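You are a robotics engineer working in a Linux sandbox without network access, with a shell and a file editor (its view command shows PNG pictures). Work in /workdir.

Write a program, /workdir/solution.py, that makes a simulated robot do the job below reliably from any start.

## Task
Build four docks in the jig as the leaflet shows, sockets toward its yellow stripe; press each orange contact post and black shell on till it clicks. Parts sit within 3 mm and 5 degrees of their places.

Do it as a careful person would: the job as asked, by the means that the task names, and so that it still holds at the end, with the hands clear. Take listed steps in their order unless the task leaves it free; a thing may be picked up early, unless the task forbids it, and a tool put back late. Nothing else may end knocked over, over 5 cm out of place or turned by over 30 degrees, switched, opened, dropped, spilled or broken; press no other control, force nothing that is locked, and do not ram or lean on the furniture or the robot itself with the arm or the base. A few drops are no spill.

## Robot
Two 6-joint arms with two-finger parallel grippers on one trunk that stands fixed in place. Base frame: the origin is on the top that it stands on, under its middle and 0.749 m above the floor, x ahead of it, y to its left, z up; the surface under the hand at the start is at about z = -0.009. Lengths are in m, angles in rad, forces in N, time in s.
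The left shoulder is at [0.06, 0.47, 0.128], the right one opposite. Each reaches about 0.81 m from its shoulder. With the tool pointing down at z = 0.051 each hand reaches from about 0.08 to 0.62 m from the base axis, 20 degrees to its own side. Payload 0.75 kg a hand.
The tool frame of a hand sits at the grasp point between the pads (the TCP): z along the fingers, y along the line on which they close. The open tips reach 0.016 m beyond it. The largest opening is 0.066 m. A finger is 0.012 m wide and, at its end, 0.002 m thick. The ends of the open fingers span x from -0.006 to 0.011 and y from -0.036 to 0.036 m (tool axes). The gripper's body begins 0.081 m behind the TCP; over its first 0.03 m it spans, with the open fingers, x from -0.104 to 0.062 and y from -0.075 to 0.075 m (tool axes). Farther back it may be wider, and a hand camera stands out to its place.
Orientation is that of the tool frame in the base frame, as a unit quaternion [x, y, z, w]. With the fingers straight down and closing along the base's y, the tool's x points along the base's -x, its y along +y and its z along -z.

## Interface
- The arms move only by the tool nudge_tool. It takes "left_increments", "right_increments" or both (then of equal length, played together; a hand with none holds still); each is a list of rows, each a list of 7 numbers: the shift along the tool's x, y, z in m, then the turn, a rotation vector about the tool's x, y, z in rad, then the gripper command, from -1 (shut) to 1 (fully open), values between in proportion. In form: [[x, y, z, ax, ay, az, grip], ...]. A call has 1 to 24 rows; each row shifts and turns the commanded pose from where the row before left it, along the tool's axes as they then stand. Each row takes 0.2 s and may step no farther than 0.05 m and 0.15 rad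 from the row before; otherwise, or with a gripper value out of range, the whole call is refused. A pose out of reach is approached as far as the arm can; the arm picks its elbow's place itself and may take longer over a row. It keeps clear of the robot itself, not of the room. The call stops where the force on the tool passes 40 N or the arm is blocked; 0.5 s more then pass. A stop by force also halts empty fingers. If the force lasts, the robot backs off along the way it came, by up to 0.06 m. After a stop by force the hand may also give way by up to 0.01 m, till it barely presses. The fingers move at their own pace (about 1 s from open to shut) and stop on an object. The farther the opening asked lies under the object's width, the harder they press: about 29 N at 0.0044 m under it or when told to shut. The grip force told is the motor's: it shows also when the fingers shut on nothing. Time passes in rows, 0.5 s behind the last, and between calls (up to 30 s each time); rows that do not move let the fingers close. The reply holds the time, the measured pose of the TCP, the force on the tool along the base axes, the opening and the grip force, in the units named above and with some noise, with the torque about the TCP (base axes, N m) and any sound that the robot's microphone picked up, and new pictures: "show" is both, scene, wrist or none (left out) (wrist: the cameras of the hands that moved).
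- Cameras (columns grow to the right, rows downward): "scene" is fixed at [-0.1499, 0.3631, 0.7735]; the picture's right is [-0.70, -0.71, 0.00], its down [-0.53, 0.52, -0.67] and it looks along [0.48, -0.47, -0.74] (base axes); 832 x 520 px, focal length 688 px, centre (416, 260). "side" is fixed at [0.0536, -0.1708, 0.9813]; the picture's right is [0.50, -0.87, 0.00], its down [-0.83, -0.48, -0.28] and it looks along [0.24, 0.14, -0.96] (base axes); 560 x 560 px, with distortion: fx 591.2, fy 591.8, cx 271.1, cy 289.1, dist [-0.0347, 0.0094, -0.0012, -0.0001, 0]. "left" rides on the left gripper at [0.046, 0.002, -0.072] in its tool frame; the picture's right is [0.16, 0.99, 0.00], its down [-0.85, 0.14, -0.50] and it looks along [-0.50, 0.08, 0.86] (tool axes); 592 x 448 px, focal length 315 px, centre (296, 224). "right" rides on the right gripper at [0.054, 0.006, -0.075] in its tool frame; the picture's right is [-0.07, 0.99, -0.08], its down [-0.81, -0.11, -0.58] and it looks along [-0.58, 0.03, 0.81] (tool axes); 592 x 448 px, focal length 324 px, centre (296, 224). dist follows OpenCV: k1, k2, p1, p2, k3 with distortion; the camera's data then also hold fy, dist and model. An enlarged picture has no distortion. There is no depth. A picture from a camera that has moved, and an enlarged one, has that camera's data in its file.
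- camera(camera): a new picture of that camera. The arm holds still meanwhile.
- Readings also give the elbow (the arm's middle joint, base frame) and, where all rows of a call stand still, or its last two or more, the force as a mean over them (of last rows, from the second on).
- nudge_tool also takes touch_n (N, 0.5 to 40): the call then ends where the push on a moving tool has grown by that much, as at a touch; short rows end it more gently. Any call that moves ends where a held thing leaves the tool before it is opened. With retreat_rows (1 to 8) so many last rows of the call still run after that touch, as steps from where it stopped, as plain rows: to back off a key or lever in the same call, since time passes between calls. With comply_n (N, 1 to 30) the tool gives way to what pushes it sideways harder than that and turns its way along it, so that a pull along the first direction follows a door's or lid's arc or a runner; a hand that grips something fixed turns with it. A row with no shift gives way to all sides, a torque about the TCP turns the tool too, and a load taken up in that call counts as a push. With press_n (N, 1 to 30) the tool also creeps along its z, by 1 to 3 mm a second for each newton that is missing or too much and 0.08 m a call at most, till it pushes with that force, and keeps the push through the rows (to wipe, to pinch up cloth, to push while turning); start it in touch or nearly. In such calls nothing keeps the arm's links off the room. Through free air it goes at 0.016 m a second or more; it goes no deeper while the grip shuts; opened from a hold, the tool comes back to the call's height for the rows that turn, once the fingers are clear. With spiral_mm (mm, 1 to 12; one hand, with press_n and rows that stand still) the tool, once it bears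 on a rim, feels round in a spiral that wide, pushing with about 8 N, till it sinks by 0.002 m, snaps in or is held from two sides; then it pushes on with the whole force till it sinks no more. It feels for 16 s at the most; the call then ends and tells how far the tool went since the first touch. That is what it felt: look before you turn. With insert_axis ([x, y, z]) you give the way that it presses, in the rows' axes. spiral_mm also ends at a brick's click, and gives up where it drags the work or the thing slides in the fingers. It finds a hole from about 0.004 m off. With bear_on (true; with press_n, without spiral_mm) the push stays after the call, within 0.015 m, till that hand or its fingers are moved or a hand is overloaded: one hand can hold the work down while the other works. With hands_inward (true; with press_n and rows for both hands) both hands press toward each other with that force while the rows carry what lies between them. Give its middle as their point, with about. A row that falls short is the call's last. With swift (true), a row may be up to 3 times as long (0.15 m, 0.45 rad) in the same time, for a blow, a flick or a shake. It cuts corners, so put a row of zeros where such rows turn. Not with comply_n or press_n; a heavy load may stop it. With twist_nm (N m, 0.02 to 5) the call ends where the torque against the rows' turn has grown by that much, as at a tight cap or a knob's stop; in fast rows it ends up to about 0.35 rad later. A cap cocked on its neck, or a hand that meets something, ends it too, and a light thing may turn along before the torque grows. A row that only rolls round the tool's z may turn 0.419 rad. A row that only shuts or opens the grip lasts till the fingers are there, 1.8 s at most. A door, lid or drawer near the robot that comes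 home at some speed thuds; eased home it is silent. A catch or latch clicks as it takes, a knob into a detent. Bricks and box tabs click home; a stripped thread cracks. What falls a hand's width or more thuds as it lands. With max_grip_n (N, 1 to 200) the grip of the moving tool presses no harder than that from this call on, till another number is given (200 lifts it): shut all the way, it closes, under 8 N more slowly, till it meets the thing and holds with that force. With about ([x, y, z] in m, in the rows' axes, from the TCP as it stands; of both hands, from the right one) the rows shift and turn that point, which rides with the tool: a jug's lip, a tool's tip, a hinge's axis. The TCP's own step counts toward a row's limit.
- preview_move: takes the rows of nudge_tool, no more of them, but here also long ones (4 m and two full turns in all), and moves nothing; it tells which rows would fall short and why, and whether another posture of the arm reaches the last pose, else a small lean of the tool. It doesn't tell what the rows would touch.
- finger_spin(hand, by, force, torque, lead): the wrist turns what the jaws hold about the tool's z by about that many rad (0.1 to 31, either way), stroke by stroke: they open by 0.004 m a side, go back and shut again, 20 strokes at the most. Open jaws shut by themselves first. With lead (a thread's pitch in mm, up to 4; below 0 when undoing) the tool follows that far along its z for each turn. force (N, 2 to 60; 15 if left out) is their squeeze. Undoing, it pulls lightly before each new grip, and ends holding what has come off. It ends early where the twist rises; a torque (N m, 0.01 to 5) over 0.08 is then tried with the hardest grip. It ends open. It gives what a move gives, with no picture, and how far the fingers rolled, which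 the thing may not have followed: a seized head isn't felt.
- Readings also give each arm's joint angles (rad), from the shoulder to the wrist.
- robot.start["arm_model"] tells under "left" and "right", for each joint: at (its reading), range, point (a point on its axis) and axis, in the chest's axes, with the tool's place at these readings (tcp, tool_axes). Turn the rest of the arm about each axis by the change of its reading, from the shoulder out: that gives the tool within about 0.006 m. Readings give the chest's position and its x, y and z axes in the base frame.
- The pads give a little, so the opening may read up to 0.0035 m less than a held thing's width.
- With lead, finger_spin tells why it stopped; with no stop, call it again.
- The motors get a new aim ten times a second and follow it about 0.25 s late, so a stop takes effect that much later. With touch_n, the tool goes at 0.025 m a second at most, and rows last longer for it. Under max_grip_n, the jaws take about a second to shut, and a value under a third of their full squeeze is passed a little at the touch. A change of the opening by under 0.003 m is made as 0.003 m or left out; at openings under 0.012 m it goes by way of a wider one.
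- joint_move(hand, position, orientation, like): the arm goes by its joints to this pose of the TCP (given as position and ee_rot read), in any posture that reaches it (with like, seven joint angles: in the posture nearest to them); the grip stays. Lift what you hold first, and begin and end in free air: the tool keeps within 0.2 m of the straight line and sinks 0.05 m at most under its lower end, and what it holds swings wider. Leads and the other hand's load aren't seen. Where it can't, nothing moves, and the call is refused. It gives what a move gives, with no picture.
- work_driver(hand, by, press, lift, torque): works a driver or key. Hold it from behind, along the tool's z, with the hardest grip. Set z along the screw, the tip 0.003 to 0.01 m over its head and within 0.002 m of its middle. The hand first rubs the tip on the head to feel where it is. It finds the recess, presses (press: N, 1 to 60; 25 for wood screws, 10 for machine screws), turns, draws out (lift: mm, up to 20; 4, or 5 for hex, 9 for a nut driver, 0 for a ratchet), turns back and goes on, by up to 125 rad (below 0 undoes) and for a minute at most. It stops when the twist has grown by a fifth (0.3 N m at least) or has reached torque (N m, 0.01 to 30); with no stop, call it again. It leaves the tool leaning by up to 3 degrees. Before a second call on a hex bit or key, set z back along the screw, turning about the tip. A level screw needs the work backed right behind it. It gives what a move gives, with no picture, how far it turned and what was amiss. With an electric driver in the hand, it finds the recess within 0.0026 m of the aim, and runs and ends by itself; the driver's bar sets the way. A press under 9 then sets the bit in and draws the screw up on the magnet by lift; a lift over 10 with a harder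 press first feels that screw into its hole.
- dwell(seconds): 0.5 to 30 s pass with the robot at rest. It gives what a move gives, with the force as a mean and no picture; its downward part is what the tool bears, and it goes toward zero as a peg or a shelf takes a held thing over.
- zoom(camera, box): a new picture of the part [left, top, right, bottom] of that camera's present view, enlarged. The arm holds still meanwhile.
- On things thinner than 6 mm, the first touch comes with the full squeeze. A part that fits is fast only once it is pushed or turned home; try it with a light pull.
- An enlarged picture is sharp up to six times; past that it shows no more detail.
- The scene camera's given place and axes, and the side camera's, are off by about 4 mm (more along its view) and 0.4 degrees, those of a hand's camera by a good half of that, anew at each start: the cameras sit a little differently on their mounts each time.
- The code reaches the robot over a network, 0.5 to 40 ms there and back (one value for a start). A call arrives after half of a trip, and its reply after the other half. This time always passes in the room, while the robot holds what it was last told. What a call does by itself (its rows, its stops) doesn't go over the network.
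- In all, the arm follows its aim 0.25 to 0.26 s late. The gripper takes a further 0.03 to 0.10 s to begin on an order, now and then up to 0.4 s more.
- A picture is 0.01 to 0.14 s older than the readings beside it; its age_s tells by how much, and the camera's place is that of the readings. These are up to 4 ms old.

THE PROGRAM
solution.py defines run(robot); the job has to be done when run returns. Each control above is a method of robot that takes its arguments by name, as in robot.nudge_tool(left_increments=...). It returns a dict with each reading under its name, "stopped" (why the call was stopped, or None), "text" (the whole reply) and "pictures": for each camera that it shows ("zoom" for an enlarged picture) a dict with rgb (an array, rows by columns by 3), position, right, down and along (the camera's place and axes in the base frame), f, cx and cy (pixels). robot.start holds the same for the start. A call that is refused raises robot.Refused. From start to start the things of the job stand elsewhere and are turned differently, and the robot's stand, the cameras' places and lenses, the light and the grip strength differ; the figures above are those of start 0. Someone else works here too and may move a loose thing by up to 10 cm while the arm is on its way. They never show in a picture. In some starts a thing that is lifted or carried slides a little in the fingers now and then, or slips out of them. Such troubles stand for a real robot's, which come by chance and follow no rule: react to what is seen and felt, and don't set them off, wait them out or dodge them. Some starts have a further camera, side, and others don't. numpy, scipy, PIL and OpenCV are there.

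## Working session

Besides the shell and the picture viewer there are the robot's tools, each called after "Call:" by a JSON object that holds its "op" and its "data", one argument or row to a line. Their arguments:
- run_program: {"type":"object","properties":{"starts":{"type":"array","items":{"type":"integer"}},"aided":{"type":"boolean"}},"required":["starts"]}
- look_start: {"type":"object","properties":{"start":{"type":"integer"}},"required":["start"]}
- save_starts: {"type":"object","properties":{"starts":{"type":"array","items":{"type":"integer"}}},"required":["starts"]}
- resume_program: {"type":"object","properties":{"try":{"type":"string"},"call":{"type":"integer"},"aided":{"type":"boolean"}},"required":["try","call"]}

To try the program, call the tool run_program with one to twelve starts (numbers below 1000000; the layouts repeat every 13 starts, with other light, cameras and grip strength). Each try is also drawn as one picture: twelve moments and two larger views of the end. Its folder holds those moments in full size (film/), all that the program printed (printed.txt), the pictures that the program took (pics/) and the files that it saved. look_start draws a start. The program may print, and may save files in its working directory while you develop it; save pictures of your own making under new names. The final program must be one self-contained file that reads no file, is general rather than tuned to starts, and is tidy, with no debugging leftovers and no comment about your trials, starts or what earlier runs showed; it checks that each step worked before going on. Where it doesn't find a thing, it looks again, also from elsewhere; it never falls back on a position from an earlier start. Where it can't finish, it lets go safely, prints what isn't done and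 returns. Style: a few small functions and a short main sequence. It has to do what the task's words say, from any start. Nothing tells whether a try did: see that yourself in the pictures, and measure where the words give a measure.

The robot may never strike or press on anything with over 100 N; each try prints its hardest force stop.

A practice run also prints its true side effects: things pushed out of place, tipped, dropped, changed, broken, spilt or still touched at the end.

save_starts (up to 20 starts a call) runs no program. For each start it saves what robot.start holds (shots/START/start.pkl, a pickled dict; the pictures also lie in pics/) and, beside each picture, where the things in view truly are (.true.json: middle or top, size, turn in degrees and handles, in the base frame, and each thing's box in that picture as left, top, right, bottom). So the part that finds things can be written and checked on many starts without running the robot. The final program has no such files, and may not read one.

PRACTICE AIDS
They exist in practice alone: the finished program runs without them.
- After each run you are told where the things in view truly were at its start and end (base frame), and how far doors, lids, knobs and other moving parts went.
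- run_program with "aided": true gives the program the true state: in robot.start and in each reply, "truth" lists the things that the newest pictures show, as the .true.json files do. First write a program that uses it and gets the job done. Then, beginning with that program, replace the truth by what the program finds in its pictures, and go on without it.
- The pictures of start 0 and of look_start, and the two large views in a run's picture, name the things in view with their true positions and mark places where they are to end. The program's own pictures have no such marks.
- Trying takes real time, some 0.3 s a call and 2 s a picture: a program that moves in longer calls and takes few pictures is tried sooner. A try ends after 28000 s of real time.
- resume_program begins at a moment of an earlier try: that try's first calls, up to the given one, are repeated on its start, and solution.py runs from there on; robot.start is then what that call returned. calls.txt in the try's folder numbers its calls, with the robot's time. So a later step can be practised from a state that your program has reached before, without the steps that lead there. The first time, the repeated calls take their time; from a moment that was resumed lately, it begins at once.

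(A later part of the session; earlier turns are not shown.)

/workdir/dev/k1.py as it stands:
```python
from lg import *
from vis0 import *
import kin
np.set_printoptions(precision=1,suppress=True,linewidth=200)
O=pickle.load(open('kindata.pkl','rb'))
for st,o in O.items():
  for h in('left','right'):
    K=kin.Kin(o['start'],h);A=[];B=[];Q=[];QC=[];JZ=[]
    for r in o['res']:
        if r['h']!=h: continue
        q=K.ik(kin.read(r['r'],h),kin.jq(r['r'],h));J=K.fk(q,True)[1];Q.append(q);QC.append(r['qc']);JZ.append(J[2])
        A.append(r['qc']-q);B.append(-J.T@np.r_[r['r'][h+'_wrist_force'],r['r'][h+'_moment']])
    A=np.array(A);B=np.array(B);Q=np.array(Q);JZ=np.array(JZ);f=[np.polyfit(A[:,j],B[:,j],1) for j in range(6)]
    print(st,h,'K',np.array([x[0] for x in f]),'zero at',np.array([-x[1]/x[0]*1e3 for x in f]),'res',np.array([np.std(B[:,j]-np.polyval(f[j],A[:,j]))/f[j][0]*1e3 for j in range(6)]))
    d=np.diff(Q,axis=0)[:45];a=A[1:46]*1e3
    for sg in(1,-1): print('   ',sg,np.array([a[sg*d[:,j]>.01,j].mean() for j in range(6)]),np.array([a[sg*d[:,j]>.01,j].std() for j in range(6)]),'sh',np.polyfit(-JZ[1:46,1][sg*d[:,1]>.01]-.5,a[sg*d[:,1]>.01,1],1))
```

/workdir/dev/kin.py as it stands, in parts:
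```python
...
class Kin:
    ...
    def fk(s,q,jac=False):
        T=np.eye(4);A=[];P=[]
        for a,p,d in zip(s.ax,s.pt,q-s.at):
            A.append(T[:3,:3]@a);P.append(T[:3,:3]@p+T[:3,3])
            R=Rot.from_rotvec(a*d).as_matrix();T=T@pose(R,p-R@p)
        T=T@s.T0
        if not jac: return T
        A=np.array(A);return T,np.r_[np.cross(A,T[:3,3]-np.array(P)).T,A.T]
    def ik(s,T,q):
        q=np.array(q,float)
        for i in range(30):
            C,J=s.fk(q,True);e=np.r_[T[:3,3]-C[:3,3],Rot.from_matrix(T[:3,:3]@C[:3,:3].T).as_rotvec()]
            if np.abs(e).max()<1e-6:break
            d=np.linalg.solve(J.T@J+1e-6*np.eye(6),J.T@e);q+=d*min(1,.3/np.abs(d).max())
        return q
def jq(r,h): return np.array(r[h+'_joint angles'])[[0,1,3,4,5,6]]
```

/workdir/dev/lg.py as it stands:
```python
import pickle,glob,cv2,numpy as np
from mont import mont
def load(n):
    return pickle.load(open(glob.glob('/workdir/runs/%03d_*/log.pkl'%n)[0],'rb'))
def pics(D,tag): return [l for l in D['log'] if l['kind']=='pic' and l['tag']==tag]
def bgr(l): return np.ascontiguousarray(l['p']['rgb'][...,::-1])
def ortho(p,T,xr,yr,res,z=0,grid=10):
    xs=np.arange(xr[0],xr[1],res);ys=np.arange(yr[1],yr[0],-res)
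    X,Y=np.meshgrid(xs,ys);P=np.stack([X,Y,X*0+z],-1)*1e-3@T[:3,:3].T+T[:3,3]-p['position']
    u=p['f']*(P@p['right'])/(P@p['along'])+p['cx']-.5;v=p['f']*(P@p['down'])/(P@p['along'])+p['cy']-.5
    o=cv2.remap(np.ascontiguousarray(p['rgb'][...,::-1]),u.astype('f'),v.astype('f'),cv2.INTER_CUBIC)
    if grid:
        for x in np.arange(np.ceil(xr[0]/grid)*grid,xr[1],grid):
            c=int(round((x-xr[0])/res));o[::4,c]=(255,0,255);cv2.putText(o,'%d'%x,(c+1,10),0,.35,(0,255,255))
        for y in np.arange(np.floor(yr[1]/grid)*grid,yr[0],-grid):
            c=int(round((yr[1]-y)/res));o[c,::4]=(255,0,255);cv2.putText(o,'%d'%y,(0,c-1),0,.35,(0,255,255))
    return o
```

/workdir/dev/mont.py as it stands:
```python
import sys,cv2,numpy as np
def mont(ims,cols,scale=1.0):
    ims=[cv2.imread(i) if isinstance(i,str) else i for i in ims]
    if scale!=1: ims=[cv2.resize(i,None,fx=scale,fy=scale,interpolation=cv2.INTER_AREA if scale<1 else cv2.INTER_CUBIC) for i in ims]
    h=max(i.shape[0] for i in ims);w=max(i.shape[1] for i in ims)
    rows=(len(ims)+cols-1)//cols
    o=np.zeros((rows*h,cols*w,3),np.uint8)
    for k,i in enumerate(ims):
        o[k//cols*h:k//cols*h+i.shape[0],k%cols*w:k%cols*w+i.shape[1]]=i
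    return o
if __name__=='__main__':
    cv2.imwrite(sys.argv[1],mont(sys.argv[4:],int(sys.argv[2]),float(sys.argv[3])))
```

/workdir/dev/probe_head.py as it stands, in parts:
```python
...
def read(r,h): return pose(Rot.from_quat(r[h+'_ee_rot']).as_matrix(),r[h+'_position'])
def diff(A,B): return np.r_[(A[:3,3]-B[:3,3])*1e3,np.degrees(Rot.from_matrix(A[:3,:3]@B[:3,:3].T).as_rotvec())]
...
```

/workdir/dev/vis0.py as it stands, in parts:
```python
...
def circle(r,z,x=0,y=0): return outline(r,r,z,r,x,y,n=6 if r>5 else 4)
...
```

View /tmp/a.png

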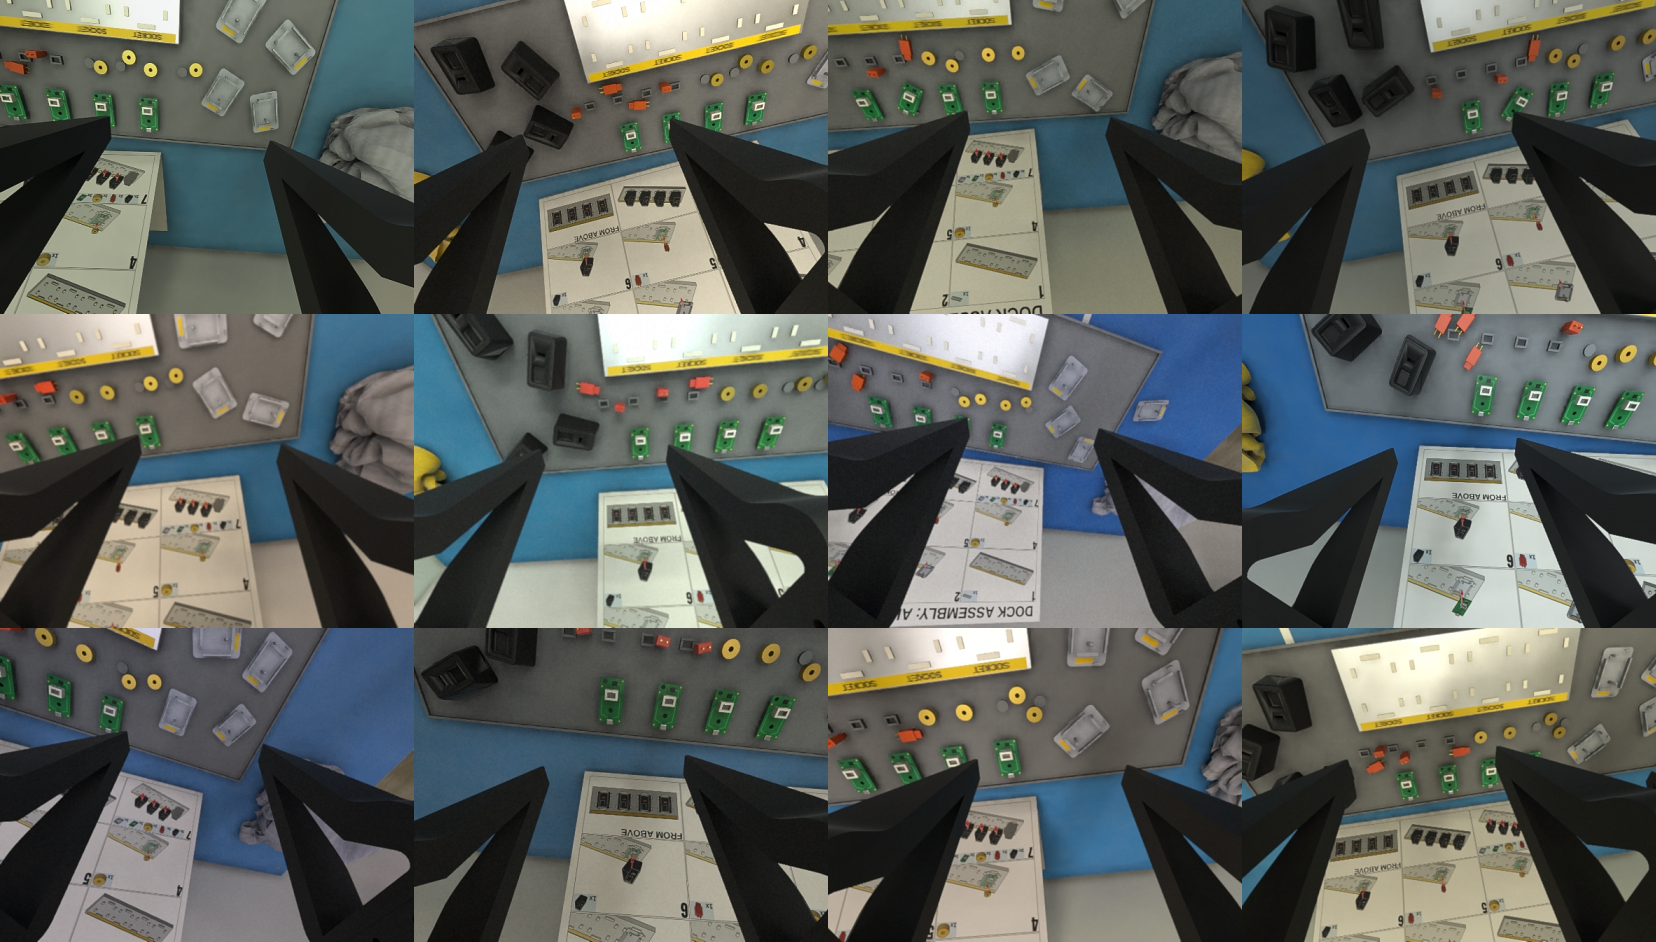

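```bash
cd /workdir; cat dev/g10.py; cd dev; time python g10.py; python k1.py; cat g_plate.py | head -30
```

```text
from lg import *
from vis0 import *
import kin
np.set_printoptions(precision=2,suppress=True,linewidth=200)
def finger(w,x0,x1,z,y0,y1,X0,X1,Y0,Y1):
    return [[outline((X1-X0)/2,(Y1-Y0)/2,-24,0,(X0+X1)/2,sg*(w/2+(Y0+Y1)/2)),outline((x1-x0)/2,(y1-y0)/2,z,0,(x0+x1)/2,sg*(w/2+(y0+y1)/2))] for sg in(1,-1)]
par=dict(x0=-2,x1=8,z=16,y0=0,y1=1.5,X0=-16,X1=17.5,Y0=3.3,Y1=17)
vf=[[[(p,66.)],T,T] for p,T in pickle.load(open('/tmp/vf.pkl','rb'))]
for n,h,tags in((7,'right',['w']),(4,'left',['g1','g0','g-1'])):
    D=load(n);L=[l for t in tags for l in pics(D,t) if l['cam']==h];T=kin.read(L[0]['r'],h);T[:3,3]*=1e3;T=inv(cam(L[0]['p']))@T
    vf.append([[(l['p'],l['r'][h+'_width']*1e3) for l in L if l['r'][h+'_width']>.005],T,T])
free=list(par);p0=dict(par)
for it,R in enumerate([16,16,12,12,8,8,6,4,4,3,3,3]):
    A=np.eye(len(free))*.02;B=np.zeros(len(free));rs=[];cache={}
    for v in vf:
        T=v[1];Hh=np.zeros((6,6));g=np.zeros(6);C=np.zeros((len(free),6))
        for p,w in v[0]:
            if w not in cache:
                M=Model(finger(w,**par),1.);cache[w]=M,np.array([(M.points(np.concatenate([np.array(r).reshape(-1,3) for r in finger(w,**{**par,k:par[k]+1e-3})]))-M.P)/1e-3 for k in free])
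            M,dP=cache[w];i,J,pos,st=lines(M,p,T,R,True);ww,m=estep(pos,st,np.zeros(len(i)),R/3,8);ww=ww*(M.P[i,2]>-23)
            Jp=np.einsum('nk,pnk->np',J[:,:3]@T[:3,:3],dP[:,i]);Hh+=J.T@(J*ww[:,None]);g+=J.T@(ww*m);C+=Jp.T@(J*ww[:,None]);A+=Jp.T@(Jp*ww[:,None]);B+=Jp.T@(ww*m);rs.append(np.sqrt((ww*m*m).sum()/ww.sum()))
        Pr=np.diag([1/4.]*3+[1/.003**2]*3);Hh+=Pr;g+=Pr@between(T,v[2]);Hi=inv(Hh);A-=C@Hi@C.T;B-=C@Hi@g;v[3:]=[Hi,g,C]
    d=np.linalg.solve(A,B)
    for k,x in zip(free,d): par[k]+=x
    for v in vf: v[1]=moved(v[1],v[3]@(v[4]-v[5].T@d))
print({k:round(float(x),2) for k,x in par.items()},np.sqrt(np.diag(inv(A))),np.median(rs))
E=np.array([between(inv(v[2]),inv(v[1])) for v in vf]);print(E[:,:3].mean(0),E[:,:3].std(0),E[:,3:].std(0)/DEG,E[[0,1,-1,-2],:3])
O=pickle.load(open('kindata.pkl','rb'))
for st,o in O.items():
  for h in('left','right'):
    K=kin.Kin(o['start'],h);A=[];B=[]
    for r in o['res']:
        if r['h']!=h or r['tag']!='fine': continue
        q=K.ik(kin.read(r['r'],h),kin.jq(r['r'],h));J=K.fk(q,True)[1];A.append(np.c_[-inv(J.T)[:3]*(r['qc']-q),np.eye(3)]);B.append(r['r'][h+'_wrist_force'])
    A=np.concatenate(A);B=np.concatenate(B);x=np.linalg.lstsq(A,B)[0];print(x[:5],np.std(A@x-B))
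{'x0': -0.51, 'x1': 9.46, 'z': 15.24, 'y0': -0.07, 'y1': 1.61, 'X0': -14.34, 'X1': 17.26, 'Y0': 3.7, 'Y1': 18.96} [0.32 0.31 0.33 0.04 0.09 0.35 0.32 0.06 0.27] 0.2123378557116226
[-0.01 -0.55  0.  ] [1.94 1.36 2.87] [0.1  0.09 0.27] [[-1.99 -1.75  2.91]
 [ 2.47  0.24  0.77]
 [-2.12 -1.71  3.03]
 [ 2.26  0.6   0.72]]
[ 54.2   53.53  75.73 326.5  -99.28] 1.4723706143332598
[ 76.28  45.1   85.72  95.56 -20.08] 1.0735777235074684
[ 27.69  54.85  52.52 749.8  -12.62] 1.2989479363284184
[  11.35   57.63   47.2  -390.11    9.59] 1.294939447046309
[  23.71   62.85   52.09 -120.18   -9.69] 1.6156943530830017
[ 83.22  51.28  78.51 527.27 -17.79] 1.0533037276697879
0 left K [ 45.7 -15.9 126.9   1.  -44.8   0.8] zero at [ -2.9 -34.8  11.7 -15.1 -10.7  -5.4] res [  7.2 -32.5  12.6 120.6 -31.2  27.4]
    1 [ 0.7  2.4 15.7  8.7 -5.2  1.2] [1.8 6.2 4.5 2.8 6.9 4.3] sh [-146.7    4.4]
    -1 [ -5.  -32.9   7.7   3.1  -8.6 -10.7] [ 1.3  4.5 11.1  2.1  4.3  0. ] sh [-91.4 -35.3]
0 right K [  14.4  -18.5  194.7    2.7 -112.9    1.6] zero at [ -2.1 -19.8  -1.6  -1.3  -2.   -4.6] res [ 18.1 -23.5   4.3  43.3  -8.1  14.6]
    1 [ 1.2 10.9  6.2  6.4  3.7  3.4] [1.4 3.2 3.3 2.2 3.3 2.5] sh [-56.3   9.1]
    -1 [ -4.2 -21.7 -11.3  -2.2  -8.1  -4.3] [1.8 3.7 4.4 2.6 3.5 0. ] sh [-78.2 -28.4]
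5 left K [  23.2  -12.1  160.8    8.8 -122.6    1.9] zero at [ -1.5 -32.8   2.9   8.   -1.8  -0.1] res [ 11.1 -40.8   7.5  13.   -8.9  14.9]
    1 [0.8 9.4 9.5 9.7 3.5 3.6] [1.3 4.5 5.5 1.6 4.9 2.6] sh [-60.2   9.1]
    -1 [ -5.2 -30.2  -4.1   3.5  -5.8  -1.9] [1.2 4.9 8.2 2.9 4.1 0. ] sh [-103.6  -35.4]
5 right K [   7.2  -11.8  178.2    5.7 -122.1    1.9] zero at [ -9.4 -34.3  -3.9  -4.2   3.2   1. ] res [ 35.  -37.3   5.3  20.6  -7.2  12.4]
    1 [ 4.  16.   4.   3.9  6.8  6.5] [2.1 3.7 4.5 2.5 4.5 2.9] sh [-34.1  15.9]
    -1 [ -1.4 -23.3 -10.8  -2.1  -4.5   1.5] [2.2 3.5 5.3 3.2 4.4 0. ] sh [-73.8 -27.3]
8 left K [  11.5  -23.2  177.6    8.9 -110.9    1.6] zero at [ -6.6 -18.    0.4   4.3  -1.1   1.3] res [ 24.3 -22.8   7.9  11.9 -12.5  15.8]
    1 [ 1.8 12.3  7.5  9.7  3.6  2.7] [1.5 5.5 5.  2.7 5.6 3.1] sh [-89.1  12.7]
    -1 [ -4.5 -27.1  -7.    2.6  -4.2  -0.4] [2.2 3.1 9.5 2.7 4.6 0. ] sh [-66.1 -29.1]
8 right K [ 26.5 -17.9 168.7   7.  -91.3   2.1] zero at [ -4.4 -22.7  -3.4   1.3   2.5  -3.7] res [  9.6 -21.9   6.   18.  -11.7  12.1]
    1 [-0.7 12.4  5.8  5.1  7.   0.1] [1.9 4.4 2.9 2.2 5.1 3.8] sh [-58.6  10.7]
    -1 [ -5.5 -22.7 -11.9  -0.3  -2.   -9.3] [1.5 4.  6.9 2.6 3.8 0. ] sh [-73.9 -28.8]
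from lg import *
from vis0 import *
D=load(5)
def plate(hx=20.5,hy=31,t=2,r=4.5,rx=16.5,rw=1.2,rl=19,rh=8,ry=0,py=13,px=0,pr=2,ph=16.5,ph2=19,pr2=.8,qx=-9.5,qy=-21.5,qh=8,qh2=10,qr=2,b1=21,b2=-20,bw=1.6,bl=10,bh=4,ly=26,lw=2.3,ll=8.5,lx=0,tx=-11,ty=28,ux=11,uy=-27,th=6,tl=2.5,tw=.6):
    return [box(hx,hy,0,t,r),box(rw,rl,t,rh,0,rx,ry),box(rw,rl,t,rh,0,-rx,ry),
      [circle(pr,t,px,py),circle(pr,ph,px,py),circle(pr2,ph2,px,py)],[circle(qr,t,qx,qy),circle(qr,qh,qx,qy),circle(pr2,qh2,qx,qy)],
      box(bl,bw,t,bh,0,0,b1),box(bl,bw,t,bh,0,0,b2),[outline(ll,lw,t+.05,0,lx,ly)],box(tl,tw,t,th,0,tx,ty),box(tl,tw,t,th,0,ux,uy)]
if __name__=='__main__':
    it=plate();M=Model([it[0],it[7]]);views=[];ims=[]
    for l in pics(D,'platez'):
        p=l['p'];Ts=[inv(cam(p))@shift(276,243,z)@turn(z=(-29+a)*DEG) for a in (-4,0,4) for z in (-10,-3,4,11)]
        T=search(M,p,Ts,90,st=3,blur=2.5)[0][1];T,s=fit(M,p,T,(16,8,4));views.append([p,T]);W=cam(p)@T;print(s,W[:3,3],tilt_of(W)/DEG)
        o=ortho(p,(W*np.array([1,1,1,1e-3])),(-28,28),(-38,38),.1,z=2,grid=5);ims.append(o)
    pickle.dump(views,open('/tmp/vplate.pkl','wb'));cv2.imwrite('/tmp/a.png',mont([ims[1],ims[2],ims[5]],3))
real	0m2.244s
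user	0m2.226s
sys	0m0.157s
```

```bash
cd /workdir; cat > dev/o2.py <<'E'
import pickle,sys,cv2,numpy as np
sys.path.insert(0,'dev')
from lg import *
ims=[]
for n in range(6,20):
    s=pickle.load(open(f'shots/{n}/start.pkl','rb'))
    ims.append(np.concatenate([s['pictures'][h]['rgb'][130:,120:440,::-1][::-1,::-1] for h in('left','right')],1))
cv2.imwrite('/tmp/b.png',mont(ims,3))
E
python dev/o2.py; python -c "
import json;d=json.load(open('/workdir/shots/3/pics/000_right.true.json'));print(str(d)[:1500])"
```

```text
{'time_s': 0.0, 'things': [{'name': 'base plate', 'centre': [0.3, 0.172, 0.009], 'size': [0.041, 0.062, 0.019], 'yaw': -120.0, 'tilt': 0, 'foot_top_z': [0.0, 0.019]}, {'name': 'circuit board', 'centre': [0.414, 0.047, 0.012], 'size': [0.029, 0.054, 0.01], 'yaw': -101.0, 'tilt': 0, 'foot_top_z': [0.007, 0.017], 'box': [517, 109, 576, 166]}, {'name': 'ring weight', 'centre': [0.342, 0.102, 0.004], 'size': [0.018, 0.018, 0.008], 'yaw': -10.0, 'tilt': 0, 'foot_top_z': [0.0, 0.008]}, {'name': 'base plate', 'centre': [0.349, 0.355, 0.004], 'size': [0.041, 0.062, 0.019], 'yaw': 6.0, 'tilt': 0, 'foot_top_z': [-0.006, 0.013]}, {'name': 'circuit board', 'centre': [0.401, -0.021, 0.012], 'size': [0.029, 0.054, 0.01], 'yaw': -101.0, 'tilt': 0, 'foot_top_z': [0.007, 0.017], 'box': [455, 102, 507, 160]}, {'name': 'ring weight', 'centre': [0.348, 0.065, 0.008], 'size': [0.018, 0.018, 0.008], 'yaw': -101.0, 'tilt': 0, 'foot_top_z': [0.004, 0.011], 'box': [581, 53, 592, 74]}, {'name': 'base plate', 'centre': [0.38, 0.178, 0.009], 'size': [0.041, 0.062, 0.019], 'yaw': -137.0, 'tilt': 0, 'foot_top_z': [0.0, 0.019]}, {'name': 'circuit board', 'centre': [0.389, -0.089, 0.012], 'size': [0.029, 0.054, 0.01], 'yaw': -101.0, 'tilt': 0, 'foot_top_z': [0.007, 0.017], 'box': [391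, 94, 436, 153]}, {'name': 'ring weight', 'centre': [0.34, 0.021, 0.008], 'size': [0.018, 0.018, 0.008], 'yaw': -101.0, 'tilt': 0, 'foot_top_z': [0.004, 0.011], 'box': [534, 45, 564, 69]}, {'name': 'base plate', 'centre': [0.443
```

View /tmp/b.png

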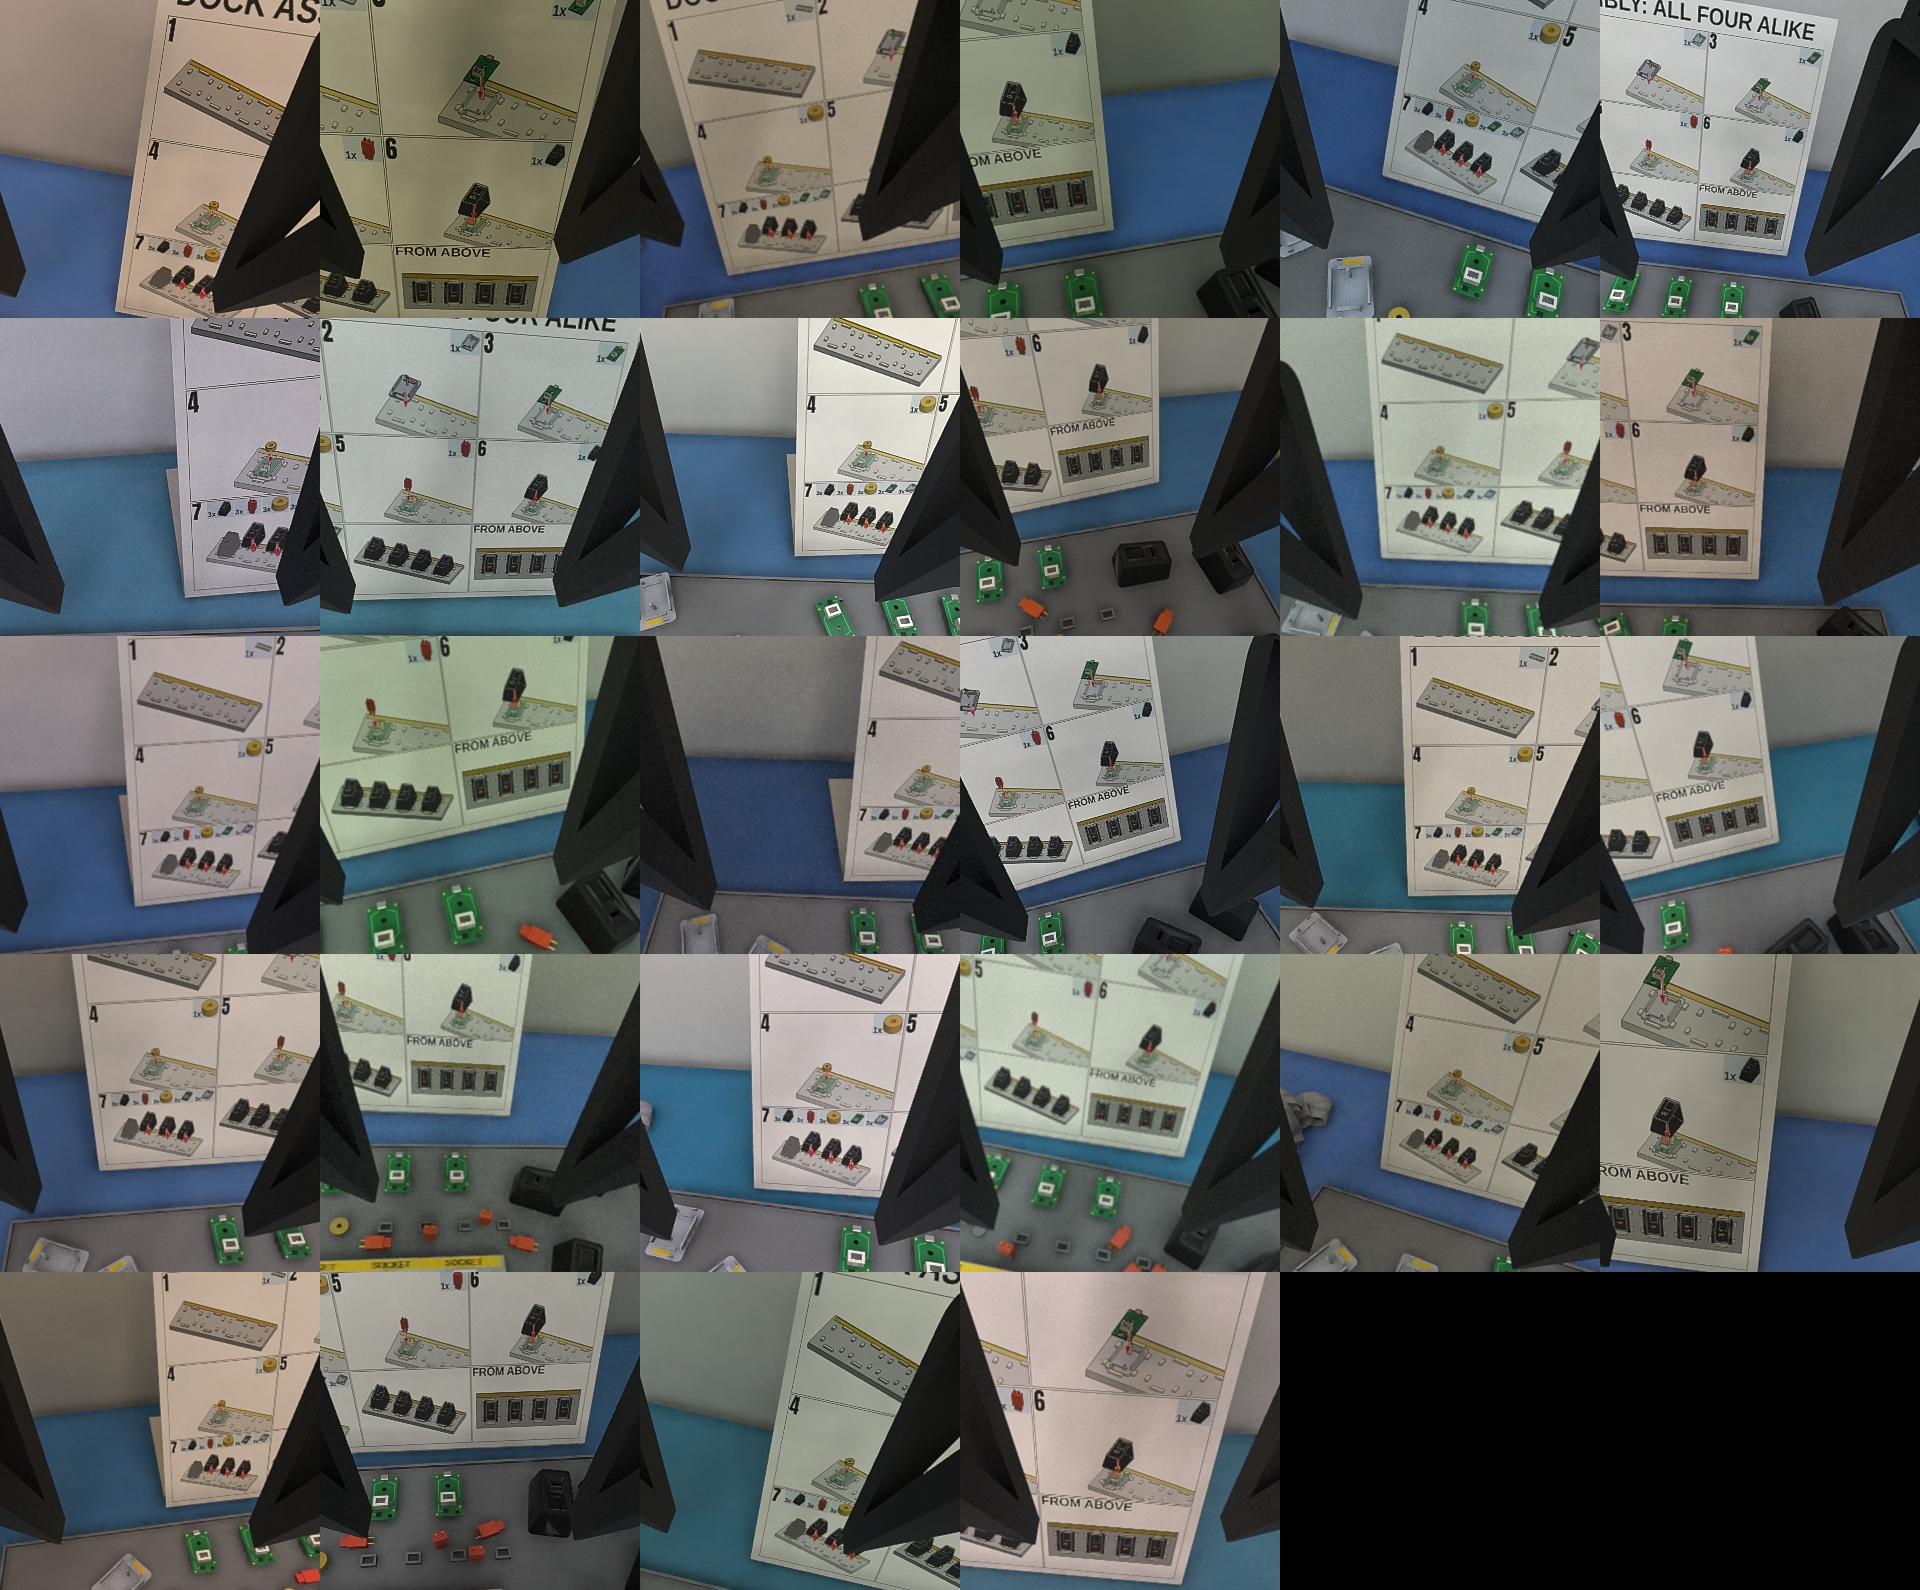

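```bash
cd /workdir/dev; cat > k2.py <<'E'
from lg import *
from vis0 import *
import kin
np.set_printoptions(precision=1,suppress=True,linewidth=200)
O=pickle.load(open('kindata.pkl','rb'))
r=O[0]['res'][0];print({k:(type(v).__name__) for k,v in r.items()},[ (t,sum(r['tag']==t for r in O[0]['res'])) for t in set(r['tag'] for r in O[0]['res'])])
for st,o in O.items():
  for h in('left','right'):
    K=kin.Kin(o['start'],h);A=[];Q=[];JZ=[];tg=[]
    for r in o['res']:
        if r['h']!=h: continue
        q=K.ik(kin.read(r['r'],h),kin.jq(r['r'],h));T,J=K.fk(q,True);Q.append(q);tg.append(r['tag'])
        d=-.12*T[:3,2]-.02*T[:3,0];JZ.append(J[2]+np.cross(J[3:].T,d)[:,2]);A.append(r['qc']-q)
    A=np.array(A)[1:]*1e3;d=np.diff(Q,axis=0);JZ=np.array(JZ)[1:];tg=np.array(tg)[1:]
    out=[]
    for j in range(6):
        k=abs(d[:,j])>.005;X=np.c_[np.ones(k.sum()),np.sign(d[k,j]),JZ[k,j]-[0,-.45,-.28,0,0,0][j]]
        x=np.linalg.lstsq(X,A[k,j])[0];out.append('q%d %s %.1f'%(j+1,x,np.std(X@x-A[k,j])))
    print(st,h[0],' '.join(out),np.round(JZ.mean(0)*1e3))
E
python k2.py
```

```text
{'h': 'str', 'tag': 'str', 'T': 'ndarray', 's': 'float64', 'C': 'ndarray', 'r': 'dict', 'qc': 'ndarray'} [('fine', 82), ('rand', 90)]
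0 l q1 [-2.   2.7  0. ] 1.6 q2 [ -7.2  21.  138.5] 3.5 q3 [12.3  3.7 34. ] 8.5 q4 [  5.7   2.9 -29. ] 2.4 q5 [ -6.8   1.2 110. ] 5.7 q6 [ -2.1   3.  210. ] 4.4 [   0. -505. -298.  -13.   -4.    0.]
0 r q1 [-1.5  2.7  0. ] 1.6 q2 [-5.2 18.2 68.8] 2.0 q3 [-1.8  8.5 37.4] 3.7 q4 [ 2.3  3.4 24. ] 2.9 q5 [-1.6  5.1 43.9] 3.7 q6 [  1.1   1.8 324.8] 2.7 [   0. -435. -293.  -12.   -9.    0.]
5 l q1 [-2.2  3.   0. ] 1.3 q2 [-7.6 22.1 83.2] 3.5 q3 [  5.6   6.4 171.2] 6.1 q4 [ 6.7  3.  -5. ] 2.4 q5 [ -1.7   4.1 -13.2] 4.4 q6 [   1.9    1.4 -106.5] 2.6 [   0. -479. -296.  -14.   -4.    0.]
5 r q1 [1.3 2.7 0. ] 2.1 q2 [-1.6 21.4 68.3] 2.6 q3 [ -4.9   7.2 -70.5] 4.7 q4 [ 1.6  2.5 65.4] 2.9 q5 [ 1.8  5.1 78.1] 4.3 q6 [  6.1   0.1 397.2] 2.9 [   0. -467. -299.  -13.   -9.    0.]
8 l q1 [-1.3  3.2  0. ] 1.9 q2 [-3.7 21.4 82. ] 3.5 q3 [ -0.6   7.3 -35.8] 6.9 q4 [6.2 3.3 0.3] 2.8 q5 [  0.4   3.6 173.4] 4.6 q6 [   2.1    0.4 -286.1] 2.9 [   0. -499. -301.  -12.   -7.    0.]
8 r q1 [-3.1  2.4  0. ] 1.7 q2 [-5.  19.1 66. ] 2.6 q3 [ -4.1   8.8 -54.3] 5.0 q4 [2.5 2.3 7.4] 2.6 q5 [  3.3   3.7 166.6] 4.3 q6 [ -2.7   2.2 744.8] 3.6 [   0. -434. -293.  -14.   -7.    0.]
```

```bash
cd /workdir/dev; cat > plot.py <<'E'
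import cv2,numpy as np
def plot(series,W=420,H=300,title='',line=True):
    o=np.full((H,W,3),255,np.uint8);P=np.concatenate([np.c_[x,y] for x,y in series]);lo,hi=P.min(0),P.max(0);sp=np.maximum(hi-lo,1e-9)
    for (x,y),c in zip(series,[(200,0,0),(0,0,220),(0,150,0),(0,150,200),(200,0,200),(100,100,100)]*5):
        uv=((np.c_[x,y]-lo)/sp*[W-50,-(H-45)]+[40,H-25]).astype(np.int32)
        if line: cv2.polylines(o,[uv],False,c,1,cv2.LINE_AA)
        for u in uv: cv2.circle(o,tuple(map(int,u)),2,c,-1)
    for t,p in((title,(60,13)),('%.3g'%hi[1],(0,25)),('%.3g'%lo[1],(0,H-25)),('%.3g'%lo[0],(35,H-8)),('%.3g'%hi[0],(W-45,H-8))): cv2.putText(o,t,p,0,.42,(0,0,0))
    return o
E
cat > k3.py <<'E'
from lg import *
from plot import plot
import kin
O=pickle.load(open('kindata.pkl','rb'));ims=[]
for st,h in((0,'left'),(5,'right'),(8,'left')):
    o=O[st];K=kin.Kin(o['start'],h);R=[r for r in o['res'] if r['h']==h and r['tag']=='fine']
    Q=np.array([K.ik(kin.read(r['r'],h),kin.jq(r['r'],h)) for r in R])*1e3;C=np.array([r['qc'] for r in R])*1e3
    Q=np.array([kin.jq(r['r'],h) for r in R])*1e3
    for j in (0,1,2,3,4): ims.append(plot([(np.arange(len(C)),C[:,j]-C[0,j]),(np.arange(len(C)),Q[:,j]-C[0,j])],380,260,title=f'{st} {h} q{j+1}'))
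cv2.imwrite('/tmp/a.png',mont(ims,5))
E
python k3.py
```

```text
(no output)
```

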